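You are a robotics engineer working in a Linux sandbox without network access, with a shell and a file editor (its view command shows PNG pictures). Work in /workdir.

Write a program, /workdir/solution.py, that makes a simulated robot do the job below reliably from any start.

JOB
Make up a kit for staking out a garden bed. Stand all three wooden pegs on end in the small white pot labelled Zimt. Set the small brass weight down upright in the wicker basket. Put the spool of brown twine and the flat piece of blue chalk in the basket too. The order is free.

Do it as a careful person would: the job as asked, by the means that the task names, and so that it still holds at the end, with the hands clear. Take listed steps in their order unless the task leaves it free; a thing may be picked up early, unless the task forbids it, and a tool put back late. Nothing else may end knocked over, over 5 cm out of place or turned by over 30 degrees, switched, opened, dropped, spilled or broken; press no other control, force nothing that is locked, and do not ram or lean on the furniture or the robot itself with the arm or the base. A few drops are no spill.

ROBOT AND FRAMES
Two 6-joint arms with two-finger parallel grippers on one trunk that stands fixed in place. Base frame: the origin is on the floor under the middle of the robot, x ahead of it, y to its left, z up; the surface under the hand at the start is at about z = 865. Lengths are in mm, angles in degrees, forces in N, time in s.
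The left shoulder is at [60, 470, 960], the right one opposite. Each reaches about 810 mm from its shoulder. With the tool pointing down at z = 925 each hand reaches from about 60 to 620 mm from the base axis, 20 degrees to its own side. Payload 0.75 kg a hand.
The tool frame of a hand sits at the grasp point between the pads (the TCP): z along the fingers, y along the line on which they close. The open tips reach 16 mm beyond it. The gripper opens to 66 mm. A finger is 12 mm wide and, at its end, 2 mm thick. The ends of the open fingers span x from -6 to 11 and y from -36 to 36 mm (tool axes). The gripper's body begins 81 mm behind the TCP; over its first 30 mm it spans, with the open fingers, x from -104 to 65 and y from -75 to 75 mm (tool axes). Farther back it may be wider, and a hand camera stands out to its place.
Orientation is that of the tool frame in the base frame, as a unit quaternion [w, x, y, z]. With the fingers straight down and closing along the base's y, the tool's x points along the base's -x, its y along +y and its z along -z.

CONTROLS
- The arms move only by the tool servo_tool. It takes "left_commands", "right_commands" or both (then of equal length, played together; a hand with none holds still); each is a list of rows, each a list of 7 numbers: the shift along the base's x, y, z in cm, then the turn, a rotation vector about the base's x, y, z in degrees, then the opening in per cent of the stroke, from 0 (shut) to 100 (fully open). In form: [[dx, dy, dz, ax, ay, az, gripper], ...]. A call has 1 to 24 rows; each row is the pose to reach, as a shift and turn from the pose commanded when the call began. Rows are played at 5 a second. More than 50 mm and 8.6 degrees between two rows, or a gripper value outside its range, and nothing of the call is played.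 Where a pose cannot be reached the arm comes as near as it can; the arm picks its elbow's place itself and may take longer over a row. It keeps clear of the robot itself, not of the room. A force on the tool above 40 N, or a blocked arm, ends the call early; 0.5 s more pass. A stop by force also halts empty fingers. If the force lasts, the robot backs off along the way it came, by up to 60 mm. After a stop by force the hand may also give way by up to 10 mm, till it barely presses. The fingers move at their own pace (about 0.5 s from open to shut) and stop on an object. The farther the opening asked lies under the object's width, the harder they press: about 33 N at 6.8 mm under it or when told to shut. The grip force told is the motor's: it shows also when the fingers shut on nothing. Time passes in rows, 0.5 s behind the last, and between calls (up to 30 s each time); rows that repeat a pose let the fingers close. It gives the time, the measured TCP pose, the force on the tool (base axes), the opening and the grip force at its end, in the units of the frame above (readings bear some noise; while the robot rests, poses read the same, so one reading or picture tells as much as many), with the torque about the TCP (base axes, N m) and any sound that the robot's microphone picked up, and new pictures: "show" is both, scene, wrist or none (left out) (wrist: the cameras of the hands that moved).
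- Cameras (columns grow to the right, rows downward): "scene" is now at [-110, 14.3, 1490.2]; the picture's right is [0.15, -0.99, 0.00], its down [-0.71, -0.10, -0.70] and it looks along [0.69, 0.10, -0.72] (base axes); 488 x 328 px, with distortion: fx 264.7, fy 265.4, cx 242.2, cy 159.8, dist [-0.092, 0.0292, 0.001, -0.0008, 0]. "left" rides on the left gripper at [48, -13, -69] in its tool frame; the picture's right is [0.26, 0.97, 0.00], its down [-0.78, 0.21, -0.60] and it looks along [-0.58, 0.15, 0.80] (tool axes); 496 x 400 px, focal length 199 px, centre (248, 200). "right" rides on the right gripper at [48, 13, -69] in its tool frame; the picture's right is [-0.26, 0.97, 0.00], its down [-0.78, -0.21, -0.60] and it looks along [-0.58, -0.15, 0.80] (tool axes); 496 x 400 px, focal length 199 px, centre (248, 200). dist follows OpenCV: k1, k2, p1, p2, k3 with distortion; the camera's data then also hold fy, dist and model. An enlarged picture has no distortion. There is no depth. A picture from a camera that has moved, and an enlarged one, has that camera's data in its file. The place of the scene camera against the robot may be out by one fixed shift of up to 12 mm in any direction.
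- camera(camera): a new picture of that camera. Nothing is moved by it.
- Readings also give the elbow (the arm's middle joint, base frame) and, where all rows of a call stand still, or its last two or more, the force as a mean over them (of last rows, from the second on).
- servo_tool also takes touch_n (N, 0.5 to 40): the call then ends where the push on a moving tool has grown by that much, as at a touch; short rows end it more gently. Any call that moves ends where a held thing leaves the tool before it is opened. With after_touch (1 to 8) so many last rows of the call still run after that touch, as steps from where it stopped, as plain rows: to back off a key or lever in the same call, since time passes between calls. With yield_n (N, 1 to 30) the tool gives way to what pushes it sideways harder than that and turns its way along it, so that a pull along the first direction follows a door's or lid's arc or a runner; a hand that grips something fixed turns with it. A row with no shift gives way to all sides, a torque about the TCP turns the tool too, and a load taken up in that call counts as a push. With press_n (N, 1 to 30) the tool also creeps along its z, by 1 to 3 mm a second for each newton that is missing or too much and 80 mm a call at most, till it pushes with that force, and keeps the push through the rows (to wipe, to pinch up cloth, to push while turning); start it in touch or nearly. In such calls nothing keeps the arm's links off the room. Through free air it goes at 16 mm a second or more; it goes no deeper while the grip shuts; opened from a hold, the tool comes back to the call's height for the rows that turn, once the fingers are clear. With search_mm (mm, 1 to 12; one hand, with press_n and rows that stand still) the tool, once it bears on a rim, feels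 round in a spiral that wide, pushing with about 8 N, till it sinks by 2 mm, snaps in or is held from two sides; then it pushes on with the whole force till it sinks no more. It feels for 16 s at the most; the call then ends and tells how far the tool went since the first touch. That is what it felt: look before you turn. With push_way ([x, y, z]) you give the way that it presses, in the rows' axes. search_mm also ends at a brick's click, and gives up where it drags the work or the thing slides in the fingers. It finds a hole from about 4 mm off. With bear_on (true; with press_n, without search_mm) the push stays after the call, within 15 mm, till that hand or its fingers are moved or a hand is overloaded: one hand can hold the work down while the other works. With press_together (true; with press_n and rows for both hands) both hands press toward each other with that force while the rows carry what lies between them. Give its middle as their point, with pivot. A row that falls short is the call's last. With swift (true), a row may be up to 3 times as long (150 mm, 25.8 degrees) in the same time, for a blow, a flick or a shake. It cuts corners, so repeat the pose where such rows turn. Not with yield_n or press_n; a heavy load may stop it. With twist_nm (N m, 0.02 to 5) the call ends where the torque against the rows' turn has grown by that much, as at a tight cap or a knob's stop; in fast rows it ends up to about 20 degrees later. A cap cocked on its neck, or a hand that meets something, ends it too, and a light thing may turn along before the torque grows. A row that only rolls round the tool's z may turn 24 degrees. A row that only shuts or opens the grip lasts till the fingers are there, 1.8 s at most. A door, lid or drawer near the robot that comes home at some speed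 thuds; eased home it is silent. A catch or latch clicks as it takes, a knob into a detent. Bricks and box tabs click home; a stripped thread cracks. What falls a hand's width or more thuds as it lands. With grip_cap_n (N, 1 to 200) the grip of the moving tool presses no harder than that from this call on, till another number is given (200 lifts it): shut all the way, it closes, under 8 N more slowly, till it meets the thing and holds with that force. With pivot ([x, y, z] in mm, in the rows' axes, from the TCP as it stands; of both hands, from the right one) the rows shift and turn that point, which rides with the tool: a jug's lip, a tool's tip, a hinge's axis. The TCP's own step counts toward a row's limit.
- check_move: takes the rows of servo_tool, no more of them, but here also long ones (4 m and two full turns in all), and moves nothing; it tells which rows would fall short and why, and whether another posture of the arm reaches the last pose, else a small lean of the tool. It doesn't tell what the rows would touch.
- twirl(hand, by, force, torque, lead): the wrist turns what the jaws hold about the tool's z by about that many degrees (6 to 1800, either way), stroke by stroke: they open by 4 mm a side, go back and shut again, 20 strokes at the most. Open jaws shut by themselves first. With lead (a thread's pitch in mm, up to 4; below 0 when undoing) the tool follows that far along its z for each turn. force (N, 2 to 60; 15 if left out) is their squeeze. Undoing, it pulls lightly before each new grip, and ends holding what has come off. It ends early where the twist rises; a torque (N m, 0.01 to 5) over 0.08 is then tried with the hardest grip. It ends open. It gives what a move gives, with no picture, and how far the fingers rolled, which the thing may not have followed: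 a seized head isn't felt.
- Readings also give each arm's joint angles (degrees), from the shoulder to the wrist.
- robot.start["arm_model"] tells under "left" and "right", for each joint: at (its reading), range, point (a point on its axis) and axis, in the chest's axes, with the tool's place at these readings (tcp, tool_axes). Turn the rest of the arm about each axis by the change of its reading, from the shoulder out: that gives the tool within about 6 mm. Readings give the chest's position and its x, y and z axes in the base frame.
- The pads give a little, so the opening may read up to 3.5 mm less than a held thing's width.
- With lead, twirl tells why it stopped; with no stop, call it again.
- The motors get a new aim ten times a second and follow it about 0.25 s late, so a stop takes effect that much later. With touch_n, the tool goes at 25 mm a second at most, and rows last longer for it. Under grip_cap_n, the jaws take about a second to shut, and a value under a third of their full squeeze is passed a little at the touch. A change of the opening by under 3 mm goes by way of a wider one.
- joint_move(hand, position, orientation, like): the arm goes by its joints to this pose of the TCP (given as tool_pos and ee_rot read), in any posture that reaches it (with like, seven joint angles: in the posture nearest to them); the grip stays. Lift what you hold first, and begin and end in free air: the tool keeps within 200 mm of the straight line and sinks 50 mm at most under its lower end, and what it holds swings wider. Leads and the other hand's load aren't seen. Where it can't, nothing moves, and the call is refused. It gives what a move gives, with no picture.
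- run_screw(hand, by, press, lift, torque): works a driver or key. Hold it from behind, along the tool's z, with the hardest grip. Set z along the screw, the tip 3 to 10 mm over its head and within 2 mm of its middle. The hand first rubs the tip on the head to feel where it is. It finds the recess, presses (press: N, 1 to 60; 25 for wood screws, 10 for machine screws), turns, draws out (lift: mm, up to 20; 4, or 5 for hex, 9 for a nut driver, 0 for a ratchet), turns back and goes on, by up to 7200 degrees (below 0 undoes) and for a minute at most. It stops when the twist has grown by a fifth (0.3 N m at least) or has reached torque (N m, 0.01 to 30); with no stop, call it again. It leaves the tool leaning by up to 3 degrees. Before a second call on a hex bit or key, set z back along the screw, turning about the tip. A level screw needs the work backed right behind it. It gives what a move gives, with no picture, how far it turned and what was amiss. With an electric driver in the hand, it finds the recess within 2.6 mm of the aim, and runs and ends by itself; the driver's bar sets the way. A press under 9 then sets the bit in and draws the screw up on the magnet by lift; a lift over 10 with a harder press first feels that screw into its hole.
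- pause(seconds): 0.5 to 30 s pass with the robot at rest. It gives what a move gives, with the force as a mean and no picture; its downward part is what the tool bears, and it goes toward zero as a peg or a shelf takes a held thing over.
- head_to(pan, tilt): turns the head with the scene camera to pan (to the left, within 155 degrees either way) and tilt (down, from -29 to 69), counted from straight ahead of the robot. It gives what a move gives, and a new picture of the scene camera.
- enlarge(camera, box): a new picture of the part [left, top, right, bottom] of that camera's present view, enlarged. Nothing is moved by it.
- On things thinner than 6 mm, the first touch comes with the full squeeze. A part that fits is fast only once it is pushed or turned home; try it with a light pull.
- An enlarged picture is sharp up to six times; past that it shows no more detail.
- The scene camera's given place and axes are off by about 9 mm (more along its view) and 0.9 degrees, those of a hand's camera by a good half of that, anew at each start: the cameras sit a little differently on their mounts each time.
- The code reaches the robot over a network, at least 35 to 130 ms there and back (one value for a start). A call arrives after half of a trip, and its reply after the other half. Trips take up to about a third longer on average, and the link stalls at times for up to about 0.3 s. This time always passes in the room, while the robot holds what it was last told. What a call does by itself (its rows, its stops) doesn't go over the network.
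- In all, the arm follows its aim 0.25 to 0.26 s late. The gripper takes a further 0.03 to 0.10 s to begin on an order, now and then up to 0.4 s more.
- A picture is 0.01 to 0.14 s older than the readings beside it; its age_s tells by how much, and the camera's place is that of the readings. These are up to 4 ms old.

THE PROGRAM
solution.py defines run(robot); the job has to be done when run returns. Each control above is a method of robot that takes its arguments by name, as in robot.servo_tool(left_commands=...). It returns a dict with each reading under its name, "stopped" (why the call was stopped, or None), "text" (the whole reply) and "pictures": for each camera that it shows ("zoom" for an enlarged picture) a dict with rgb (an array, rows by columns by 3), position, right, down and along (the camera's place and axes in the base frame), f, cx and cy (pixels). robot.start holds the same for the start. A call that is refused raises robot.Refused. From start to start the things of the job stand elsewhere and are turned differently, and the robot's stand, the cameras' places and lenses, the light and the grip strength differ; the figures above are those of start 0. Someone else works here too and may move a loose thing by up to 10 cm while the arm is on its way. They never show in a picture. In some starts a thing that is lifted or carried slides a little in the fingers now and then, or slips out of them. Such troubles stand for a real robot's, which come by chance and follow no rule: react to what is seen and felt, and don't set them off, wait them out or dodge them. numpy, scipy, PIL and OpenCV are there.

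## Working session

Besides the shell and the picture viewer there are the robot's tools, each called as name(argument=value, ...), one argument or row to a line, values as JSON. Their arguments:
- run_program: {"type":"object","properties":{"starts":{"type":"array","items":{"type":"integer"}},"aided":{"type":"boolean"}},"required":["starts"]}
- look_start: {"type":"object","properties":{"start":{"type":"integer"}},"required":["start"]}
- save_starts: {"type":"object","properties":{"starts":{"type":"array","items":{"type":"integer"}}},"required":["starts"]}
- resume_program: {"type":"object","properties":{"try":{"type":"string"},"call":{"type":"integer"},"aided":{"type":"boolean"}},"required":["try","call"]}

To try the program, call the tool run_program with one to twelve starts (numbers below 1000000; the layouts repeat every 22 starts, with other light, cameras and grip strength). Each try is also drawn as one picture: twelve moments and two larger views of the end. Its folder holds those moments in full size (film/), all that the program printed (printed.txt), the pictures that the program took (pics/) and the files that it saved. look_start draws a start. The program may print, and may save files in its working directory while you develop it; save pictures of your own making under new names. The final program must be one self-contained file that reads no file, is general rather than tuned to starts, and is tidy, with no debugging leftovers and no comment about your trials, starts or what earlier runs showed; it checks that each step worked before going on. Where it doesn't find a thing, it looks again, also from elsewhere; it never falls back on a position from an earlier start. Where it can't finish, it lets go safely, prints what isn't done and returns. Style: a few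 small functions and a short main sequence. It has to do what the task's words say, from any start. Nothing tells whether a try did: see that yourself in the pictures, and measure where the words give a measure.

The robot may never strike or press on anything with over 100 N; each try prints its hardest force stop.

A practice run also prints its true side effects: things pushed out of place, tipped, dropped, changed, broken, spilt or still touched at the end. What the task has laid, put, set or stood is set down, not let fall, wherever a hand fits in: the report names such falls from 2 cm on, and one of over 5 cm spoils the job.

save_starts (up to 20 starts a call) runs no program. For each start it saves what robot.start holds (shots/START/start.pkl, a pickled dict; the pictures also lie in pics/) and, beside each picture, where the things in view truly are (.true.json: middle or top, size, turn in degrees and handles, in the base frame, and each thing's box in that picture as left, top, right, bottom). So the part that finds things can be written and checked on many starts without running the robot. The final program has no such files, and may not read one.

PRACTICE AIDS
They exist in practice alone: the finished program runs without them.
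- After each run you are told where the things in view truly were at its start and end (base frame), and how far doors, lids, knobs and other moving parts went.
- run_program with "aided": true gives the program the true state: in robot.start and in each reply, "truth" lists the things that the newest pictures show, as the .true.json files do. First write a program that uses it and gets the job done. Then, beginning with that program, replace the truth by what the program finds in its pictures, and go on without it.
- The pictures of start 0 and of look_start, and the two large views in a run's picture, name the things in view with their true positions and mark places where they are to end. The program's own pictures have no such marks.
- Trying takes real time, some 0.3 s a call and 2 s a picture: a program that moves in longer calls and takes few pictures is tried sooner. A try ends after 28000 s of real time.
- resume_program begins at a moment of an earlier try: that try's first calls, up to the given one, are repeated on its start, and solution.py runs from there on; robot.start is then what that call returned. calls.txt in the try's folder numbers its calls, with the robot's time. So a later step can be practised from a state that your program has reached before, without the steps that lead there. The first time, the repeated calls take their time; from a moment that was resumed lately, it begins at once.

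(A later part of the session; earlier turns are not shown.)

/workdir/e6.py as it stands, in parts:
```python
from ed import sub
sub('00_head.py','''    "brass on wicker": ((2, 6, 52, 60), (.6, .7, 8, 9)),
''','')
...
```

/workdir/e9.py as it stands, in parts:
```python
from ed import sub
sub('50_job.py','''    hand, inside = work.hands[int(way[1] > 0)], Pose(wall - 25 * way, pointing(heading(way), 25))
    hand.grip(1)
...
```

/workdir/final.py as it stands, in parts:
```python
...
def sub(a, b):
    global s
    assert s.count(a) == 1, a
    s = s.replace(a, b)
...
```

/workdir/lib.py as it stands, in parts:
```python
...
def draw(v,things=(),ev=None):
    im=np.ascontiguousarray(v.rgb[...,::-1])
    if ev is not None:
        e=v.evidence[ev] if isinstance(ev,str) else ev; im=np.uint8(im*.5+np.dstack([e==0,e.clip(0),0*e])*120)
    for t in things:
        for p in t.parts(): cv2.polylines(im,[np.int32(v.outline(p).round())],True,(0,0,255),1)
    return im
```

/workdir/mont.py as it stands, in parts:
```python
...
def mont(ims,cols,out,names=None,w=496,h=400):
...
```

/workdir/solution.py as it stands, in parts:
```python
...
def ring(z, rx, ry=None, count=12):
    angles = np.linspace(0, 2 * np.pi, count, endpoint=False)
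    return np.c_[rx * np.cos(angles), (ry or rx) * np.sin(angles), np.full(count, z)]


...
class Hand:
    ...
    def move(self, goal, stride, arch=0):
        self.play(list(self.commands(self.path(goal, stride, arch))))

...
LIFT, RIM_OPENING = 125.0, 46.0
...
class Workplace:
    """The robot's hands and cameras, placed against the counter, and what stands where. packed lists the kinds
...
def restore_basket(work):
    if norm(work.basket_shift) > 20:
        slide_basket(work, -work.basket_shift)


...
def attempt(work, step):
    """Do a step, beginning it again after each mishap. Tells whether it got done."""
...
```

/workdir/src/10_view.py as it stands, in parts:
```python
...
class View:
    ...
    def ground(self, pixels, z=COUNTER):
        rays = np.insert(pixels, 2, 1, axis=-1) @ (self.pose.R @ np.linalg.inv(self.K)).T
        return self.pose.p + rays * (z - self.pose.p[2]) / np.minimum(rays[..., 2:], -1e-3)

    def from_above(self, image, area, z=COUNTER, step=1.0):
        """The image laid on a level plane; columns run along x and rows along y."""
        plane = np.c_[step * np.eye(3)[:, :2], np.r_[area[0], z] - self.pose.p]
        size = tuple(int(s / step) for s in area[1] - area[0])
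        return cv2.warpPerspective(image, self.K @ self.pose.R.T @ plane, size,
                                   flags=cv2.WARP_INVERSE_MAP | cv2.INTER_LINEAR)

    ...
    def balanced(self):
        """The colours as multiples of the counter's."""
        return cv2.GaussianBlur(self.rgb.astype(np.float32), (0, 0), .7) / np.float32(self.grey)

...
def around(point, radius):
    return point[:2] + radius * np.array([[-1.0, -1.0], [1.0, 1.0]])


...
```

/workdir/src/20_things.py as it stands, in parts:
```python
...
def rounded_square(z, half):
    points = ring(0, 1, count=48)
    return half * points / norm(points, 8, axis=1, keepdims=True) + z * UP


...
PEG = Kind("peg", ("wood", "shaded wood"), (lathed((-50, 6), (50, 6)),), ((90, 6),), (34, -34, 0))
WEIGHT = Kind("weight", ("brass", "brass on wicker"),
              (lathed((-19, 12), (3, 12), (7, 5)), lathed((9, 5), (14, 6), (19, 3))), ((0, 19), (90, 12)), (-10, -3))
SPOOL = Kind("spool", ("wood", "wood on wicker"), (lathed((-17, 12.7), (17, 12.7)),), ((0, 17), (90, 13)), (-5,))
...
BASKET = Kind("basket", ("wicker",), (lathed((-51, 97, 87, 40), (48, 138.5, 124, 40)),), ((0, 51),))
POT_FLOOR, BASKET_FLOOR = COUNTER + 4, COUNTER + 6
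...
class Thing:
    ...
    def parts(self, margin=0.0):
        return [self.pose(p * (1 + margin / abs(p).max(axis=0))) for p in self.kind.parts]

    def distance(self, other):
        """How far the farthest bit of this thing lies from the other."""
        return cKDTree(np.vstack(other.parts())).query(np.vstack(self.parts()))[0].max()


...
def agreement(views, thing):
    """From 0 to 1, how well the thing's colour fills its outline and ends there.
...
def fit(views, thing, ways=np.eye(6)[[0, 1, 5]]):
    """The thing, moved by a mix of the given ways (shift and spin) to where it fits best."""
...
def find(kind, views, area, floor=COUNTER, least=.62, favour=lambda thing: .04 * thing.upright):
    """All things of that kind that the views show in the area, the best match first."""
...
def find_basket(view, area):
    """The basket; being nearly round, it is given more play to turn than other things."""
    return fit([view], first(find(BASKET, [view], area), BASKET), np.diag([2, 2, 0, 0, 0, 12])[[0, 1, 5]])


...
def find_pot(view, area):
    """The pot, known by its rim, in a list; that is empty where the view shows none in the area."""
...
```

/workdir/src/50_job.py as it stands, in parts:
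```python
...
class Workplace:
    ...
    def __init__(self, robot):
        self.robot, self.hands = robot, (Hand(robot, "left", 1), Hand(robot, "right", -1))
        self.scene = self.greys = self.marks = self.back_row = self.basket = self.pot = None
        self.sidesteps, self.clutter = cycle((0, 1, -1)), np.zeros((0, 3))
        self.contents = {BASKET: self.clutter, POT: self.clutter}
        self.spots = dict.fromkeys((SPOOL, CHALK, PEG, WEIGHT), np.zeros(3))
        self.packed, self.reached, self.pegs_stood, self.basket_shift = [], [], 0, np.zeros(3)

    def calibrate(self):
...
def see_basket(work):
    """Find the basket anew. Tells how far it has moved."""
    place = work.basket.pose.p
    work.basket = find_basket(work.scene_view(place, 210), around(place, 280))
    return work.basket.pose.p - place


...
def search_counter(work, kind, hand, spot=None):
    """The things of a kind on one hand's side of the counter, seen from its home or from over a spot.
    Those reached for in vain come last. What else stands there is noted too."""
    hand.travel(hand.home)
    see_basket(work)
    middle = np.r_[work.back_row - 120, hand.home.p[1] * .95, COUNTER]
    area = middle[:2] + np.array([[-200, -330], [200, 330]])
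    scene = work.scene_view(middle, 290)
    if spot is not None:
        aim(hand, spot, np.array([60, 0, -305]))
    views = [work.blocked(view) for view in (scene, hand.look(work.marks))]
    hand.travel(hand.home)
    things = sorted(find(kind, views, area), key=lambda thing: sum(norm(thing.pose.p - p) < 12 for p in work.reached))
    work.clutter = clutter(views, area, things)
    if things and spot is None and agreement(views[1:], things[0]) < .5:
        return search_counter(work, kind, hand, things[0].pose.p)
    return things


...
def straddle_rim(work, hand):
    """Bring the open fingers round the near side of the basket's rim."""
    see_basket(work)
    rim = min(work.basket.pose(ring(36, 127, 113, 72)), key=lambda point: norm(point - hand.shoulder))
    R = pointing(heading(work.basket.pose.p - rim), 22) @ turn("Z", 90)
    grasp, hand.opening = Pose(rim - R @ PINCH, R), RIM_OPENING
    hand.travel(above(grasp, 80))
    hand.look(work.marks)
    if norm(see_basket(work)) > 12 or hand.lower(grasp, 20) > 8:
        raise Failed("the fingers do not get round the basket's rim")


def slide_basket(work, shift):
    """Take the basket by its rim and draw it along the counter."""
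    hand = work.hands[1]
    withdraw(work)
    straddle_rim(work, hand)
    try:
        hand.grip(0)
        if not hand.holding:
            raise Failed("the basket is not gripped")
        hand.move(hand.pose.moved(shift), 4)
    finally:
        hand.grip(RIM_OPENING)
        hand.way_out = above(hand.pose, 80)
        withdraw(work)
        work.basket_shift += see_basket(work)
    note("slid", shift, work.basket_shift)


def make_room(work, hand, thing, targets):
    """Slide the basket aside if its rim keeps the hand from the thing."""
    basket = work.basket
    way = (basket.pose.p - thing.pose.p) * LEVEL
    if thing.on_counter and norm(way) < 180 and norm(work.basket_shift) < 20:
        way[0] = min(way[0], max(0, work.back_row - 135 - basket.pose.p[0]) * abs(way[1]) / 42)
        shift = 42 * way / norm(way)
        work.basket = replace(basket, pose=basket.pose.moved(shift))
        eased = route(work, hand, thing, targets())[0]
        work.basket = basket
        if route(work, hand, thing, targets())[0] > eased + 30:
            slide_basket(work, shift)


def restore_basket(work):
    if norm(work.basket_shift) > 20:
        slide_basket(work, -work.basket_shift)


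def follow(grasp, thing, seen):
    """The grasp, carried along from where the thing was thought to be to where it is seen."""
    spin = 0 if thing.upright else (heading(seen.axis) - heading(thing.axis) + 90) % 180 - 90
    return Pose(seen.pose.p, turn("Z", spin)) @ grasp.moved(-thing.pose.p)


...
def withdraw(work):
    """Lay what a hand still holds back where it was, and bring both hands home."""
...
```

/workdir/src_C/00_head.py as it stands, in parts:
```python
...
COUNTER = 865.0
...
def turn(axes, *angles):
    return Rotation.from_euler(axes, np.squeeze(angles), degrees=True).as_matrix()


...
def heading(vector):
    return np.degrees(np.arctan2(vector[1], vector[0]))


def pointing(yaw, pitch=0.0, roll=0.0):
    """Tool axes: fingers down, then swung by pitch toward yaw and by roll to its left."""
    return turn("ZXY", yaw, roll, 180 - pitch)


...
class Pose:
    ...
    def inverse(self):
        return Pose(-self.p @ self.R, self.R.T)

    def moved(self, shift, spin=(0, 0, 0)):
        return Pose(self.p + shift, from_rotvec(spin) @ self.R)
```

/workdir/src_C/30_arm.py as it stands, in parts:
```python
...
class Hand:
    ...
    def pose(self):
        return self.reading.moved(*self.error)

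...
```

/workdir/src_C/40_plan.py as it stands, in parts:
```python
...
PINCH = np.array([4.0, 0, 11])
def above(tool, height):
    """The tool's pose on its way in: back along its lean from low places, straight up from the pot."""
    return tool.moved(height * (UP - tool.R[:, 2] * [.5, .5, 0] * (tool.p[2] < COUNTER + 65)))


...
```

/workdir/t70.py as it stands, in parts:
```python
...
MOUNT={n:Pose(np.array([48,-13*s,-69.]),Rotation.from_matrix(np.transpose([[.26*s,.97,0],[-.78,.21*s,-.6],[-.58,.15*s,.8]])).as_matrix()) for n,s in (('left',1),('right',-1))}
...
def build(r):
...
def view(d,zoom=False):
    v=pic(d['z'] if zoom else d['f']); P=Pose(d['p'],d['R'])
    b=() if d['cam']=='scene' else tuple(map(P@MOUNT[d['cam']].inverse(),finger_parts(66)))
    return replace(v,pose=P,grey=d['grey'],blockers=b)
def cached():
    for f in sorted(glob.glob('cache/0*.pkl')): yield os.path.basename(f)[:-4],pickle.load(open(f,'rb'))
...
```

```bash
cd /workdir && cat > t87.py <<'E'
from t70 import *
for r,c in list(cached())[int(sys.argv[1])::2]:
    L=c['looks']; b=Thing(BASKET,Pose(*c['basket'])); s=r[9:]+' '; fs={}
    plain=lambda k:k<len(L) and L[k]['cam']=='left' and not L[k]['z']
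    tool=lambda k:Pose(L[k]['p'],L[k]['R'])@MOUNT['left'].inverse()
    for i,d in enumerate(L[:-2]):
        if plain(i) and L[i-1]['cam']=='scene' and tool(i).p[2]>1130 and plain(i+1):
            views=[view(L[i-1]),view(d)]; mid=views[0].ground(np.array([244.,164])); area=mid[:2]+np.array([[-200,-330],[200,330]])
            pot=find_pot(views[0],area); bl=(*b.parts(3),*[p.pose(np.vstack([rounded_square(-35,30),rounded_square(75,40)])) for p in pot])
            blocked=lambda v:replace(v,blockers=v.blockers+bl); views=list(map(blocked,views))
            ts=find(PEG,views,area,least=.5); sc=[agreement(views,t) for t in ts]
            s+=str(sum(x>.62 for x in sc))+''.join(f'({x:.2f})' for x in sc if x<.72)
            if not fs: fs={k.name[0]:[(round(float(agreement(views,t)),2),(t.pose.p-mid)[:2].round().tolist()) for t in find(k,views,area,least=.6)[:1]] for k in (WEIGHT,SPOOL)}
            if plain(i+2) and tool(i+2).p[2]<950 and ts:
                t=min(ts,key=lambda t:min(norm(t.pose([0,0,z])-above(tool(i+2),-40)(PINCH)) for z in (-34,34)))
                v1,v2=[blocked(view(L[i+1]))],[blocked(view(L[i+2]))]
                a=min(find(PEG,v1,around(t.pose.p,100),COUNTER,.38),key=t.distance,default=None)
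                if a is None: s+='[none]'
                else:
                    n=fit(v2,a)
                    if a.distance(t)>6 or n.distance(a)>3 or agreement(v2,n)<.55: s+=f'[{a.distance(t):.0f},{n.distance(a):.0f},{agreement(v2,n):.2f}]'
    print(s,*[f'{k}{v}' for k,v in fs.items() if v],end='; ',flush=True)
E
export OMP_NUM_THREADS=1; time (python t87.py 0 >/tmp/a0 & python t87.py 1 >/tmp/a1; wait); cat /tmp/a0 /tmp/a1
```

```text
36 321; 46 32[2,17,0.00]2[1,3,0.86]1; 110 3(0.51)21(0.51); 128 3211; 111 321; 121 3(0.68)[0,8,0.00]2(0.71)1(0.69)[2,3,0.83]; 20 32[1,29,0.00]21; 134 321; 137 321; 139 3(0.51)2[0,17,0.00]2; 141 31; 145 3(0.70)21(0.70)[1,1,0.53] s[(0.61, [153.0, 219.0])]; 147 3(0.54)21; 158 321 w[(0.67, [141.0, 74.0])]; 165 32[1,3,0.94]1; 170 32[2,4,0.88]1 w[(0.59, [156.0, -74.0])] s[(0.56, [205.0, 256.0])]; 158 3[5,4,0.94]21 w[(0.63, [149.0, 85.0])]; 176 321; 182 3(0.50)2(0.51)1; 184 32[1,13,0.00]1; 187 3(0.51)2[1,4,0.95]1; 192 32[1,0,0.48]1 w[(0.59, [163.0, -73.0])] s[(0.56, [207.0, 258.0])]; 196 321; 37 3(0.55)21; 60 321 w[(0.57, [186.0, -73.0])]; 127 321; 129 3(0.56)21; 113 321; 122 32[1,3,0.97]1; 21 321; 136 321 w[(0.64, [146.0, 61.0])]; 138 32[1,4,0.00]21; 140 32[6,0,0.84]1; 142 321; 146 321; 148 3321 w[(0.58, [180.0, -74.0])]; 161 3(0.54)21; 167 3(0.70)2(0.70)1(0.68)[1,2,0.53]; 172 3321 w[(0.58, [163.0, -66.0])]; 167 3(0.66)2(0.67)1(0.68)[1,1,0.53]; 179 321; 183 3(0.51)[2,20,0.00]3(0.51)2; 185 ; 191 321; 194 321 w[(0.58, [162.0, -70.0])]; 197 32[1,45,0.00]21; 
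real	2m4.654s
user	4m1.978s
sys	0m0.509s
```

```bash
cd /workdir && cat > t88.py <<'E'
from t70 import *
C=dict(cached())
def stripes(v,b):
    top=np.log(v.from_above(v.balanced[...,0],around(b.pose.p+[15,0,0],45),BASKET_FLOOR)+.05); top-=cv2.GaussianBlur(top,(0,0),4)
    gx,gy=cv2.Sobel(top,-1,1,0),cv2.Sobel(top,-1,0,1); z=((gx+1j*gy)**2)[8:-8,8:-8].sum(); return np.degrees(np.angle(z))/2
for r in ('023_start184','023_start183','020_start172','020_start161','022_start158','020_start158'):
    c=C[r]; b=Thing(BASKET,Pose(*c['basket'])); last=None; print(r, b.pose.p[:2], round(heading(b.pose.R[:,0])%180))
    for d in c['looks']:
        if d['cam']=='scene':
            v=view(d)
            if abs(210*v.K[0,0]/norm(b.pose.p-v.pose.p)-164)<12 and norm(v.ground(np.array([244.,164]),916)-b.pose.p)<110:
                with suppress(Failed):
                    b=find_basket(v,around(b.pose.p,280)); a=agreement([v],b)
                    if a>.88: print('  ',d['n'],b.pose.p[:2].round(),round(heading(b.pose.R[:,0])%180),round(stripes(v,b)),end=';')
    print()
E
python t88.py; grep -h -A3 -B6 slid runs/019*/printed.txt | cut -c1-160 | head -40
```

```text
023_start184 [337.  -88.6] 179
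   56 [337. -89.] 179 -45;   155 [337. -89.] 179 -45;   195 [337. -89.] 178 -45;   204 [337. -89.] 178 -45;   210 [337. -88.] 178 -45;   223 [ 352. -142.] 172 -55;   305 [ 352. -142.] 171 -55;   427 [ 352. -142.] 171 -55;   433 [ 352. -142.] 171 -55;   442 [ 352. -142.] 171 -55;   455 [ 352. -142.] 171 -55;   465 [ 352. -142.] 171 -55;   470 [ 352. -142.] 172 -55;   483 [ 348. -106.] 165 -64;   487 [ 348. -106.] 165 -64;   512 [ 348. -106.] 166 -64;   536 [ 347. -106.] 165 -64;   556 [ 347. -106.] 165 -62;   566 [ 348. -106.] 165 -61;   571 [ 348. -106.] 166 -60;   584 [ 344. -100.] 161 -63;   588 [ 344. -100.] 162 -64;   643 [344. -99.] 161 -68;
023_start183 [392.1 -89.8] 1
   56 [392. -90.] 1 -45;   98 [392. -90.] 2 -46;   194 [392. -90.] 2 -46;   284 [391. -90.] 1 -45;   292 [392. -90.] 1 -45;   297 [392. -90.] 2 -45;   310 [ 393. -134.] 179 -48;   394 [ 393. -133.] 179 -48;   399 [ 393. -133.] 179 -48;   412 [389. -93.] 0 -46;   416 [389. -93.] 1 -47;   441 [388. -93.] 2 -47;   459 [388. -93.] 2 -46;   471 [389. -93.] 1 -45;   528 [389. -93.] 1 -52;
020_start172 [446.5  10.5] 4
   40 [447.  10.] 4 -44;   113 [447.  10.] 4 -44;   209 [447.  10.] 4 -44;   302 [447.  10.] 4 -44;   402 [447.  10.] 4 -44;   462 [447.  10.] 4 -47;   468 [447.  10.] 4 -47;   530 [447.   9.] 4 -33;
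020_start161 [384.7 -88.9] 177
   50 [385. -89.] 177 -46;   150 [385. -89.] 177 -46;   241 [385. -89.] 177 -46;   331 [385. -89.] 177 -46;   389 [385. -89.] 178 -46;   446 [385. -89.] 178 -34;
022_start158 [379.6  13. ] 4
   53 [380.  13.] 3 -45;   151 [380.  13.] 3 -45;   243 [380.  13.] 3 -45;   329 [380.  13.] 3 -45;   336 [380.  13.] 3 -45;   349 [380.  13.] 3 -45;   358 [380.  13.] 3 -45;   370 [380.  13.] 3 -45;   395 [380.  13.] 3 -45;   452 [380.  13.] 3 -50;   508 [380.  13.] 4 -61;
020_start158 [379.7  13.3] 3
   38 [380.  13.] 3 -45;   139 [380.  13.] 3 -45;   229 [380.  13.] 3 -45;   319 [380.  13.] 3 -45;   378 [380.  13.] 3 -49;   435 [380.  13.] 3 -54;
```

```bash
cd /workdir && python - <<'E'
from ed import sub
sub('00_head.py','''def pointing(yaw''','''def skew(start, end):
    """The smallest turn about the vertical that takes one line to the other."""
    return (heading(end) - heading(start) + 90) % 180 - 90


def pointing(yaw''')
sub('50_job.py','''        self.packed, self.reached, self.pegs_stood, self.basket_shift = [], [], 0, np.zeros(3)
''','''        self.packed, self.reached, self.pegs_stood = [], [], 0
        self.basket_shift, self.basket_spin = np.zeros(3), 0.0
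''')
sub('50_job.py','''    """Bring the open fingers round the near side of the basket's rim."""
    see_basket(work)
    rim = min(work.basket.pose(ring(36, 127, 113, 72)), key=lambda point: norm(point - hand.shoulder))
    R = pointing(heading(work.basket.pose.p - rim), 22) @ turn("Z", 90)
    grasp, hand.opening = Pose(rim - R @ PINCH, R), RIM_OPENING
''','''    """Bring the open fingers squarely round the near side of the basket's rim."""
    see_basket(work)
    rim = work.basket.pose(ring(36, 127, 113, 360))
    near = norm(rim - hand.shoulder, axis=1).argmin()
    R = pointing(heading(rim[near] - rim[near - 1]) + 90, 22) @ turn("Z", 90)
    grasp, hand.opening = Pose(rim[near] - R @ PINCH, R), RIM_OPENING
''')
sub('50_job.py','''def slide_basket(work, shift):
    """Take the basket by its rim and draw it along the counter."""
    hand = work.hands[1]
    withdraw(work)
    straddle_rim(work, hand)
''','''def slide_basket(work, shift, spin=0.0):
    """Take the basket by its rim and draw it along the counter."""
    hand = work.hands[1]
    withdraw(work)
    straddle_rim(work, hand)
    start = work.basket.pose
''')
sub('50_job.py','''        hand.move(hand.pose.moved(shift), 4)
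''','''        hand.move(Pose(start.p + shift, turn("Z", spin)) @ hand.pose.moved(-start.p), 4)
''')
sub('50_job.py','''        work.basket_shift += see_basket(work)
''','''        work.basket_shift += see_basket(work)
        work.basket_spin += np.clip(skew(start.R[:, 0], work.basket.pose.R[:, 0]), -12, 12)
''')
sub('50_job.py','''    if norm(work.basket_shift) > 20:
        slide_basket(work, -work.basket_shift)
''','''    if norm(work.basket_shift) > 25:
        slide_basket(work, -work.basket_shift, -work.basket_spin)
''')
sub('50_job.py','norm(work.basket_shift) < 20','norm(work.basket_shift) < 25')
sub('50_job.py','(heading(seen.axis) - heading(thing.axis) + 90) % 180 - 90','skew(thing.axis, seen.axis)')
sub('50_job.py','''    things = sorted(find(kind, views, area), key=lambda thing: sum(norm(thing.pose.p - p) < 12 for p in work.reached))
''','''    things = find(kind, views, area, favour=lambda it: .04 * it.upright - .08 * (it.pose.p[0] > work.back_row))
    things.sort(key=lambda thing: sum(norm(thing.pose.p - place) < 12 for place in work.reached))
''')
E
python final.py; python -c "
import solution"
```

```text
unused def run
1332 lines; long: []
```

run_program(
  starts=[184,194,182],
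)

```text
start 184: the program ran to its end; ended at 915 s after 557 calls; force stops 0; side effects: none; picture: runs/024_start184/film.png
truly, at the start (base frame, mm): dolly peg middle [287.0, 235.0, 871.0], turned 61.0 degrees; spice pot top [437.0, 89.0, 869.0], turned 96.0 degrees; dolly peg middle [291.0, 126.0, 871.0], turned 18.0 degrees; dolly peg middle [290.0, 69.0, 871.0], turned 15.0 degrees; brass weight middle [411.0, -391.0, 884.0], turned -63.0 degrees; bread basket top [340.0, -90.0, 871.0], turned -90.0 degrees; spool of twine middle [280.0, -298.0, 882.0], turned -49.0 degrees; bread basket middle [340.0, -90.0, 916.0], turned -90.0 degrees; tailor's chalk middle [310.0, -428.0, 868.0], turned 71.0 degrees; rubber bung middle [300.0, -360.0, 880.0], turned -90.0 degrees; batter jug middle [548.0, -250.0, 915.0], turned -110.0 degrees; soda bottle middle [580.0, 380.0, 968.0], turned -90.0 degrees; juice glass middle [550.0, -400.0, 910.0], turned -90.0 degrees; slice of bread middle [559.0, 495.0, 872.0]; juice glass middle [540.0, -490.0, 910.0], turned -90.0 degrees; egg middle [533.0, 262.0, 906.0], turned -90.0 degrees
truly, at the end (base frame, mm): dolly peg middle [424.0, 78.0, 920.0], turned -151.0 degrees; spice pot top [437.0, 89.0, 869.0], turned 95.0 degrees; dolly peg middle [441.0, 79.0, 920.0], turned 29.0 degrees; dolly peg middle [423.0, 96.0, 920.0], turned -33.0 degrees; brass weight middle [388.0, -90.0, 890.0], turned 25.0 degrees; bread basket top [340.0, -90.0, 871.0], turned -90.0 degrees; spool of twine middle [304.0, -73.0, 888.0], turned -25.0 degrees; bread basket middle [340.0, -90.0, 916.0], turned -90.0 degrees; tailor's chalk middle [341.0, -136.0, 874.0], turned -151.0 degrees; rubber bung middle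 [300.0, -360.0, 880.0], turned -90.0 degrees; egg middle [533.0, 262.0, 906.0], turned -90.0 degrees; egg middle [533.0, 210.0, 906.0], turned -90.0 degrees; soda bottle middle [580.0, 380.0, 968.0], turned -90.0 degrees; cinnamon pot middle [437.0, 89.0, 900.0], turned 95.0 degrees; batter jug middle [548.0, -250.0, 915.0], turned -110.0 degrees; juice glass middle [550.0, -400.0, 910.0], turned -90.0 degrees
truly, parts that move: dishwasher start button slides from 0 (shut) to 2 (open) mm: -0 at the start, -0 to -0 on the way, -0 at the end; top kitchen drawer unit drawer slides from 0 (shut) to 475 (open) mm: 0 at the start, 0 to 0 on the way, 0 at the end; waffle iron switch turns from 0 (shut) to 36 (open) degrees: -0 at the start, -0 to -0 on the way, -0 at the end
Trouble: the peg is not where it was seen
Trouble: the left hand has lost what it held
The kit is made up.

start 194: the program ran to its end; ended at 792 s after 488 calls; force stops 0; side effects: none; picture: runs/024_start194/film.png
truly, at the start (base frame, mm): dolly peg middle [346.0, 326.0, 871.0], turned -83.0 degrees; spice pot top [536.0, 271.0, 869.0], turned 50.0 degrees; dolly peg middle [433.0, 256.0, 871.0], turned -41.0 degrees; dolly peg middle [408.0, 168.0, 871.0], turned 18.0 degrees; brass weight middle [444.0, -209.0, 884.0], turned -60.0 degrees; bread basket top [440.0, 10.0, 871.0], turned -90.0 degrees; spool of twine middle [513.0, -199.0, 882.0], turned -89.0 degrees; bread basket middle [440.0, 10.0, 916.0], turned -90.0 degrees; tailor's chalk middle [517.0, -371.0, 868.0], turned 29.0 degrees; rubber bung middle [400.0, -260.0, 880.0], turned -90.0 degrees; cinnamon pot middle [536.0, 271.0, 900.0], turned 50.0 degrees
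truly, at the end (base frame, mm): dolly peg middle [522.0, 270.0, 920.0], turned 92.0 degrees; spice pot top [536.0, 271.0, 869.0], turned 50.0 degrees; dolly peg middle [538.0, 258.0, 920.0], turned 92.0 degrees; dolly peg middle [550.0, 273.0, 920.0], turned -168.0 degrees; brass weight middle [450.0, 50.0, 890.0], turned -106.0 degrees; bread basket top [440.0, 10.0, 871.0], turned -90.0 degrees; spool of twine middle [488.0, -1.0, 888.0], turned -145.0 degrees; bread basket middle [440.0, 10.0, 916.0], turned -90.0 degrees; tailor's chalk middle [436.0, 26.0, 874.0], turned 60.0 degrees; rubber bung middle [400.0, -260.0, 880.0], turned -90.0 degrees; cinnamon pot middle [536.0, 271.0, 900.0], turned 50.0 degrees
truly, parts that move: dishwasher start button slides from 0 (shut) to 2 (open) mm: -0 at the start, -0 to -0 on the way, -0 at the end; dishwasher program dial turns from 0 (shut) to 240 (open) degrees: 0 at the start, 0 to 0 on the way, 0 at the end; top kitchen drawer unit drawer slides from 0 (shut) to 475 (open) mm: 0 at the start, 0 to 0 on the way, 0 at the end; second kitchen drawer unit drawer slides from 0 (shut) to 475 (open) mm: 0 at the start, 0 to 0 on the way, 0 at the end; waffle iron switch turns from 0 (shut) to 36 (open) degrees: -0 at the start, -0 to -0 on the way, -0 at the end
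The kit is made up.

start 182: the program ran to its end; ended at 748 s after 490 calls; force stops 0; side effects: none; picture: runs/024_start182/film.png
truly, at the start (base frame, mm): dolly peg middle [327.0, 336.0, 871.0], turned 119.0 degrees; spice pot top [508.0, 186.0, 869.0], turned -91.0 degrees; dolly peg middle [363.0, 247.0, 871.0], turned 176.0 degrees; dolly peg middle [314.0, 175.0, 871.0], turned -177.0 degrees; brass weight middle [403.0, -175.0, 884.0], turned -107.0 degrees; bread basket top [346.0, -13.0, 871.0], turned 86.0 degrees; spool of twine middle [270.0, -197.0, 882.0], turned -127.0 degrees; bread basket middle [346.0, -13.0, 916.0], turned 86.0 degrees; tailor's chalk middle [516.0, -315.0, 868.0], turned 13.0 degrees; rubber bung middle [350.0, -260.0, 880.0], turned -90.0 degrees; cinnamon pot middle [508.0, 186.0, 900.0], turned -91.0 degrees; egg cooker beaker middle [590.0, 165.0, 905.0], turned -90.0 degrees; egg middle [583.0, 258.0, 906.0], turned -90.0 degrees; egg middle [583.0, 310.0, 906.0], turned -90.0 degrees; batter jug middle [598.0, -150.0, 915.0], turned -110.0 degrees; egg middle [583.0, 362.0, 906.0], turned -90.0 degrees
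truly, at the end (base frame, mm): dolly peg middle [495.0, 193.0, 920.0], turned -53.0 degrees; spice pot top [508.0, 186.0, 869.0], turned -91.0 degrees; dolly peg middle [515.0, 173.0, 920.0], turned 46.0 degrees; dolly peg middle [522.0, 200.0, 920.0], turned 29.0 degrees; brass weight middle [390.0, 9.0, 890.0], turned -152.0 degrees; bread basket top [346.0, -13.0, 871.0], turned 86.0 degrees; spool of twine middle [326.0, 24.0, 888.0], turned -55.0 degrees; bread basket middle [346.0, -13.0, 916.0], turned 86.0 degrees; tailor's chalk middle [325.0, -8.0, 874.0], turned 90.0 degrees; rubber bung middle [350.0, -260.0, 880.0], turned -90.0 degrees; cinnamon pot middle [508.0, 186.0, 900.0], turned -91.0 degrees; egg middle [583.0, 310.0, 906.0], turned -90.0 degrees; egg middle [583.0, 258.0, 906.0], turned -90.0 degrees; egg middle [583.0, 362.0, 906.0], turned -90.0 degrees; juice glass middle [600.0, -300.0, 910.0], turned -90.0 degrees; juice glass middle [590.0, -390.0, 910.0], turned -90.0 degrees
truly, parts that move: dishwasher start button slides from 0 (shut) to 2 (open) mm: -0 at the start, -0 to -0 on the way, -0 at the end; top kitchen drawer unit drawer slides from 0 (shut) to 475 (open) mm: 0 at the start, 0 to 0 on the way, 0 at the end; dishwasher program dial turns from 0 (shut) to 240 (open) degrees: 0 at the start, 0 to 0 on the way, 0 at the end; second kitchen drawer unit drawer slides from 0 (shut) to 475 (open) mm: 0 at the start, 0 to 0 on the way, 0 at the end; waffle iron switch turns from 0 (shut) to 36 (open) degrees: -0 at the start, -0 to -0 on the way, -0 at the end
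The kit is made up.
```

```bash
cd /workdir && cp solution.py final_D.py && cat >> solution.py <<'E'


def run(robot):
    work = Workplace(robot)
    attempt(work, Workplace.calibrate)
    for shift in ([8, -41, 0], [0, 30, 0]):
        slide_basket(work, np.array(shift, float))
        print("out", work.basket_shift.round(), round(work.basket_spin, 1))
        restore_basket(work)
        print("back", work.basket_shift.round(), round(work.basket_spin, 1))
E
```

```text
(no output)
```

run_program(
  starts=[184,194],
  aided=true,
)

```text
start 184: the program ran to its end; ended at 143 s after 92 calls; force stops 0; side effects: none; picture: runs/025_start184/film.png
truly, at the start (base frame, mm): dolly peg middle [287.0, 235.0, 871.0], turned 61.0 degrees; spice pot top [437.0, 89.0, 869.0], turned 96.0 degrees; dolly peg middle [291.0, 126.0, 871.0], turned 18.0 degrees; dolly peg middle [290.0, 69.0, 871.0], turned 15.0 degrees; brass weight middle [411.0, -391.0, 884.0], turned -63.0 degrees; bread basket top [340.0, -90.0, 871.0], turned -90.0 degrees; spool of twine middle [280.0, -298.0, 882.0], turned -49.0 degrees; bread basket middle [340.0, -90.0, 916.0], turned -90.0 degrees; tailor's chalk middle [310.0, -428.0, 868.0], turned 71.0 degrees; rubber bung middle [300.0, -360.0, 880.0], turned -90.0 degrees; batter jug middle [548.0, -250.0, 915.0], turned -110.0 degrees; soda bottle middle [580.0, 380.0, 968.0], turned -90.0 degrees; juice glass middle [550.0, -400.0, 910.0], turned -90.0 degrees; slice of bread middle [559.0, 495.0, 872.0]; juice glass middle [540.0, -490.0, 910.0], turned -90.0 degrees; egg middle [533.0, 262.0, 906.0], turned -90.0 degrees
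truly, at the end (base frame, mm): dolly peg middle [287.0, 235.0, 871.0], turned 61.0 degrees; spice pot top [437.0, 89.0, 869.0], turned 96.0 degrees; dolly peg middle [291.0, 126.0, 871.0], turned 18.0 degrees; dolly peg middle [290.0, 69.0, 871.0], turned 15.0 degrees; brass weight middle [411.0, -391.0, 884.0], turned -63.0 degrees; bread basket top [353.0, -77.0, 871.0], turned -99.0 degrees; spool of twine middle [280.0, -298.0, 882.0], turned -49.0 degrees; bread basket middle [353.0, -77.0, 916.0], turned -99.0 degrees; tailor's chalk middle [310.0, -428.0, 868.0], turned 71.0 degrees; rubber bung middle [300.0, -360.0, 880.0], turned -90.0 degrees; egg middle [533.0, 262.0, 906.0], turned -90.0 degrees; egg middle [533.0, 210.0, 906.0], turned -90.0 degrees; soda bottle middle [580.0, 380.0, 968.0], turned -90.0 degrees; cinnamon pot middle [437.0, 89.0, 900.0], turned 96.0 degrees; batter jug middle [548.0, -250.0, 915.0], turned -110.0 degrees; egg middle [533.0, 158.0, 906.0], turned -90.0 degrees
truly, parts that move: top kitchen drawer unit drawer slides from 0 (shut) to 475 (open) mm: 0 at the start, 0 to 0 on the way, 0 at the end
out [ 10. -42.   0.] -1.5
back [ 10. -11.   0.] -6.2
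out [13. 14.  0.] -6.0
back [13. 14.  0.] -6.0

start 194: the program ran to its end; ended at 186 s after 112 calls; force stops 0; side effects: bread basket was pushed out of place; picture: runs/025_start194/film.png
truly, at the start (base frame, mm): dolly peg middle [346.0, 326.0, 871.0], turned -83.0 degrees; spice pot top [536.0, 271.0, 869.0], turned 50.0 degrees; dolly peg middle [433.0, 256.0, 871.0], turned -41.0 degrees; dolly peg middle [408.0, 168.0, 871.0], turned 18.0 degrees; brass weight middle [444.0, -209.0, 884.0], turned -60.0 degrees; bread basket top [440.0, 10.0, 871.0], turned -90.0 degrees; spool of twine middle [513.0, -199.0, 882.0], turned -89.0 degrees; bread basket middle [440.0, 10.0, 916.0], turned -90.0 degrees; tailor's chalk middle [517.0, -371.0, 868.0], turned 29.0 degrees; rubber bung middle [400.0, -260.0, 880.0], turned -90.0 degrees; cinnamon pot middle [536.0, 271.0, 900.0], turned 50.0 degrees
truly, at the end (base frame, mm): dolly peg middle [346.0, 326.0, 871.0], turned -83.0 degrees; spice pot top [536.0, 271.0, 869.0], turned 50.0 degrees; dolly peg middle [433.0, 256.0, 871.0], turned -41.0 degrees; dolly peg middle [408.0, 168.0, 871.0], turned 18.0 degrees; brass weight middle [444.0, -209.0, 884.0], turned -60.0 degrees; bread basket top [450.0, 2.0, 871.0], turned -140.0 degrees; spool of twine middle [513.0, -199.0, 882.0], turned -89.0 degrees; bread basket middle [450.0, 2.0, 916.0], turned -140.0 degrees; tailor's chalk middle [517.0, -371.0, 868.0], turned 29.0 degrees; rubber bung middle [400.0, -260.0, 880.0], turned -90.0 degrees; cinnamon pot middle [536.0, 271.0, 900.0], turned 50.0 degrees
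truly, parts that move: dishwasher start button slides from 0 (shut) to 2 (open) mm: -0 at the start, -0 to -0 on the way, -0 at the end; top kitchen drawer unit drawer slides from 0 (shut) to 475 (open) mm: 0 at the start, 0 to 0 on the way, 0 at the end
out [ 11. -39.   0.] 12.0
back [ 4. -2.  0.] 24.0
out [ 6. 28.  0.] 26.9
back [1. 5. 0.] 14.9
```

```bash
cd /workdir && cp final_C.py solution.py && cat > t89.py <<'E'
from t70 import *
ims=[];names=[]
def stripes(v,b):
    top=np.log(v.from_above(v.balanced[...,0],around(b.pose.p+[15,0,0],45),BASKET_FLOOR)+.05); top-=cv2.GaussianBlur(top,(0,0),4)
    gx,gy=cv2.Sobel(top,-1,1,0),cv2.Sobel(top,-1,0,1); z=((gx+1j*gy)**2)[8:-8,8:-8].sum(); return np.degrees(np.angle(z))/2+45
for r in ('025_start194','025_start184'):
    build(r); c=pickle.load(open(f'cache/{r}.pkl','rb')); os.rename(f'cache/{r}.pkl',f'cache/x{r}.pkl')
    b=Thing(BASKET,Pose(*c['basket'])); print(r,round(skew([1,0,0],b.pose.R[:,0])))
    for d in c['looks']:
        if d['cam']=='scene':
            v=view(d); b=find_basket(v,around(b.pose.p,280)); y=round(skew([1,0,0],b.pose.R[:,0]))
            print(' ',d['n'],b.pose.p[:2].round(),y,round(stripes(v,b)),round(agreement([v],b),2),end=';')
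            if '194' in r: ims.append(draw(v,[b],'wicker')); names.append(f"{d['n']} {y}")
    print()
mont([ims[i] for i in (0,1,2,5,8,11)],3,'v/m1.png',[names[i] for i in (0,1,2,5,8,11)],w=488,h=328)
E
python t89.py
```

```text
025_start194 -4
  40 [444.   9.] -3 -1 0.9;  46 [443.  10.] 3 -1 0.87;  62 [458. -37.] -19 -6 0.87;  65 [458. -37.] -20 -6 0.87;  72 [455. -36.] -8 -6 0.85;  88 [456.  -6.] -32 -25 0.88;  91 [456.  -5.] -30 -25 0.88;  97 [454.  -4.] -23 -25 0.85;  112 [458.  24.] -30 -25 0.9;  115 [459.  24.] -30 -25 0.9;  121 [457.  25.] -24 -26 0.87;  136 [454.   1.] -51 131 0.87;
025_start184 -1
  40 [338. -89.] -1 0 0.97;  46 [338. -89.] -2 0 0.96;  62 [ 348. -131.] -4 -3 0.97;  65 [ 348. -131.] -3 -3 0.96;  72 [ 348. -131.] -3 -3 0.96;  89 [ 347. -100.] -8 -9 0.96;  92 [ 348. -100.] -8 -9 0.96;  98 [ 347. -100.] -8 -9 0.96;  113 [350. -76.] -8 -11 0.97;
```

View /workdir/v/m1.png

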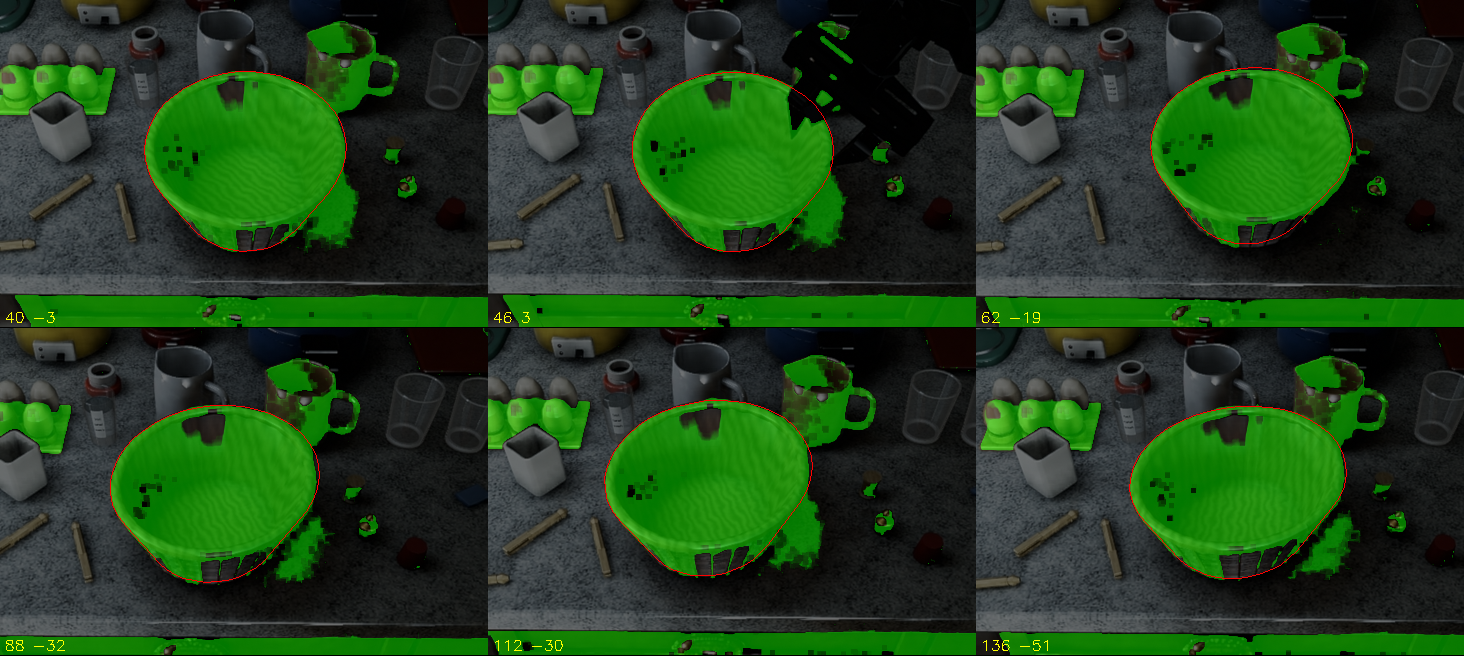

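```bash
cd /workdir && python - <<'E'
from ed import sub
sub('00_head.py','''def skew(start, end):
    """The smallest turn about the vertical that takes one line to the other."""
    return (heading(end) - heading(start) + 90) % 180 - 90


''','')
sub('50_job.py','skew(thing.axis, seen.axis)','(heading(seen.axis) - heading(thing.axis) + 90) % 180 - 90')
sub('50_job.py','''        self.packed, self.reached, self.pegs_stood = [], [], 0
        self.basket_shift, self.basket_spin = np.zeros(3), 0.0
''','''        self.packed, self.reached, self.pegs_stood, self.basket_shift = [], [], 0, np.zeros(3)
''')
sub('50_job.py','''basket's rim."""
    see_basket(work)
''','''basket's rim."""
''')
sub('50_job.py','shift, spin=0.0):','shift):')
sub('50_job.py','''    straddle_rim(work, hand)
    start = work.basket.pose
''','''    see_basket(work)
    start = work.basket
    straddle_rim(work, hand)
''')
sub('50_job.py','''Pose(start.p + shift, turn("Z", spin)) @ hand.pose.moved(-start.p)''','hand.pose.moved(shift)')
sub('50_job.py','''        work.basket_shift += see_basket(work)
        work.basket_spin += np.clip(skew(start.R[:, 0], work.basket.pose.R[:, 0]), -12, 12)
''','''        see_basket(work)
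        work.basket_shift += work.basket.pose.p - start.pose.p
''')
sub('50_job.py',', -work.basket_spin)',')')
E
python final.py; cp solution.py final_D.py; diff final_C.py final_D.py | grep -c '^[<>]'; cat >> solution.py <<'E'


def run(robot):
    work = Workplace(robot)
    attempt(work, Workplace.calibrate)
    slide_basket(work, np.array([8., -41, 0]))
    print("out", work.basket_shift.round())
    restore_basket(work)
    print("back", work.basket_shift.round())
E
```

```text
unused def run
1326 lines; long: []
68
```

run_program(
  starts=[194,183,182],
  aided=true,
)

```text
start 194: the program ran to its end; ended at 118 s after 71 calls; force stops 0; side effects: none; picture: runs/026_start194/film.png
truly, at the start (base frame, mm): dolly peg middle [346.0, 326.0, 871.0], turned -83.0 degrees; spice pot top [536.0, 271.0, 869.0], turned 50.0 degrees; dolly peg middle [433.0, 256.0, 871.0], turned -41.0 degrees; dolly peg middle [408.0, 168.0, 871.0], turned 18.0 degrees; brass weight middle [444.0, -209.0, 884.0], turned -60.0 degrees; bread basket top [440.0, 10.0, 871.0], turned -90.0 degrees; spool of twine middle [513.0, -199.0, 882.0], turned -89.0 degrees; bread basket middle [440.0, 10.0, 916.0], turned -90.0 degrees; tailor's chalk middle [517.0, -371.0, 868.0], turned 29.0 degrees; rubber bung middle [400.0, -260.0, 880.0], turned -90.0 degrees; cinnamon pot middle [536.0, 271.0, 900.0], turned 50.0 degrees
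truly, at the end (base frame, mm): dolly peg middle [346.0, 326.0, 871.0], turned -83.0 degrees; spice pot top [536.0, 271.0, 869.0], turned 50.0 degrees; dolly peg middle [433.0, 256.0, 871.0], turned -41.0 degrees; dolly peg middle [408.0, 168.0, 871.0], turned 18.0 degrees; brass weight middle [444.0, -209.0, 884.0], turned -60.0 degrees; bread basket top [449.0, 0.0, 871.0], turned -102.0 degrees; spool of twine middle [513.0, -199.0, 882.0], turned -89.0 degrees; bread basket middle [449.0, 0.0, 916.0], turned -102.0 degrees; tailor's chalk middle [517.0, -371.0, 868.0], turned 29.0 degrees; rubber bung middle [400.0, -260.0, 880.0], turned -90.0 degrees; cinnamon pot middle [536.0, 271.0, 900.0], turned 50.0 degrees
truly, parts that move: dishwasher start button slides from 0 (shut) to 2 (open) mm: -0 at the start, -0 to -0 on the way, -0 at the end; top kitchen drawer unit drawer slides from 0 (shut) to 475 (open) mm: 0 at the start, 0 to 0 on the way, 0 at the end
out [ 14. -46.   0.]
back [ 12. -11.   0.]

start 183: the program ran to its end; ended at 108 s after 71 calls; force stops 0; side effects: none; picture: runs/026_start183/film.png
truly, at the start (base frame, mm): dolly peg middle [350.0, 229.0, 871.0], turned 113.0 degrees; spice pot top [462.0, 89.0, 869.0], turned 88.0 degrees; dolly peg middle [377.0, 144.0, 871.0], turned -4.0 degrees; dolly peg middle [330.0, 80.0, 871.0], turned 0.0 degrees; brass weight middle [472.0, -265.0, 884.0], turned -33.0 degrees; bread basket top [390.0, -90.0, 871.0], turned -90.0 degrees; spool of twine middle [368.0, -301.0, 882.0], turned 152.0 degrees; bread basket middle [390.0, -90.0, 916.0], turned -90.0 degrees; tailor's chalk middle [485.0, -419.0, 868.0], turned 26.0 degrees; cinnamon pot middle [462.0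, 89.0, 900.0], turned 88.0 degrees; rubber bung middle [350.0, -360.0, 880.0], turned -90.0 degrees; egg cooker beaker middle [590.0, 65.0, 905.0], turned -90.0 degrees; egg middle [583.0, 158.0, 906.0], turned -90.0 degrees; batter jug middle [598.0, -250.0, 915.0], turned -110.0 degrees; egg middle [583.0, 210.0, 906.0], turned -90.0 degrees; egg middle [583.0, 262.0, 906.0], turned -90.0 degrees
truly, at the end (base frame, mm): dolly peg middle [350.0, 229.0, 871.0], turned 113.0 degrees; spice pot top [462.0, 89.0, 869.0], turned 88.0 degrees; dolly peg middle [377.0, 144.0, 871.0], turned -4.0 degrees; dolly peg middle [330.0, 80.0, 871.0], turned 0.0 degrees; brass weight middle [472.0, -265.0, 884.0], turned -33.0 degrees; bread basket top [380.0, -87.0, 871.0], turned -80.0 degrees; spool of twine middle [368.0, -301.0, 882.0], turned 152.0 degrees; bread basket middle [380.0, -87.0, 916.0], turned -80.0 degrees; tailor's chalk middle [485.0, -419.0, 868.0], turned 26.0 degrees; rubber bung middle [350.0, -360.0, 880.0], turned -90.0 degrees; cinnamon pot middle [462.0, 89.0, 900.0], turned 88.0 degrees; egg middle [583.0, 262.0, 906.0], turned -90.0 degrees; egg middle [583.0, 210.0, 906.0], turned -90.0 degrees; soda bottle middle [630.0, 380.0, 968.0], turned -90.0 degrees; batter jug middle [598.0, -250.0, 915.0], turned -110.0 degrees; egg middle [583.0, 158.0, 906.0], turned -90.0 degrees
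truly, parts that move: dishwasher program dial turns from 0 (shut) to 240 (open) degrees: 0 at the start, 0 to 0 on the way, 0 at the end; dishwasher start button slides from 0 (shut) to 2 (open) mm: -0 at the start, -0 to -0 on the way, -0 at the end; top kitchen drawer unit drawer slides from 0 (shut) to 475 (open) mm: 0 at the start, 0 to 0 on the way, 0 at the end
out [ -3. -34.   0.]
back [-9.  3.  0.]

start 182: the program ran to its end; ended at 102 s after 71 calls; force stops 0; side effects: none; picture: runs/026_start182/film.png
truly, at the start (base frame, mm): dolly peg middle [327.0, 336.0, 871.0], turned 119.0 degrees; spice pot top [508.0, 186.0, 869.0], turned -91.0 degrees; dolly peg middle [363.0, 247.0, 871.0], turned 176.0 degrees; dolly peg middle [314.0, 175.0, 871.0], turned -177.0 degrees; brass weight middle [403.0, -175.0, 884.0], turned -107.0 degrees; bread basket top [346.0, -13.0, 871.0], turned 86.0 degrees; spool of twine middle [270.0, -197.0, 882.0], turned -127.0 degrees; bread basket middle [346.0, -13.0, 916.0], turned 86.0 degrees; tailor's chalk middle [516.0, -315.0, 868.0], turned 13.0 degrees; rubber bung middle [350.0, -260.0, 880.0], turned -90.0 degrees; cinnamon pot middle [508.0, 186.0, 900.0], turned -91.0 degrees; egg cooker beaker middle [590.0, 165.0, 905.0], turned -90.0 degrees; egg middle [583.0, 258.0, 906.0], turned -90.0 degrees; egg middle [583.0, 310.0, 906.0], turned -90.0 degrees; batter jug middle [598.0, -150.0, 915.0], turned -110.0 degrees; egg middle [583.0, 362.0, 906.0], turned -90.0 degrees
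truly, at the end (base frame, mm): dolly peg middle [327.0, 336.0, 871.0], turned 119.0 degrees; spice pot top [508.0, 186.0, 869.0], turned -91.0 degrees; dolly peg middle [363.0, 247.0, 871.0], turned 176.0 degrees; dolly peg middle [314.0, 175.0, 871.0], turned -177.0 degrees; brass weight middle [403.0, -175.0, 884.0], turned -107.0 degrees; bread basket top [349.0, -21.0, 871.0], turned 88.0 degrees; spool of twine middle [270.0, -197.0, 882.0], turned -127.0 degrees; bread basket middle [349.0, -21.0, 916.0], turned 88.0 degrees; tailor's chalk middle [516.0, -315.0, 868.0], turned 13.0 degrees; rubber bung middle [350.0, -260.0, 880.0], turned -90.0 degrees; cinnamon pot middle [508.0, 186.0, 900.0], turned -91.0 degrees; egg middle [583.0, 310.0, 906.0], turned -90.0 degrees; egg middle [583.0, 258.0, 906.0], turned -90.0 degrees; egg middle [583.0, 362.0, 906.0], turned -90.0 degrees; juice glass middle [600.0, -300.0, 910.0], turned -90.0 degrees; juice glass middle [590.0, -390.0, 910.0], turned -90.0 degrees
truly, parts that move: top kitchen drawer unit drawer slides from 0 (shut) to 475 (open) mm: 0 at the start, 0 to 0 on the way, 0 at the end
out [ -1. -39.   0.]
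back [ 2. -8.  0.]
```

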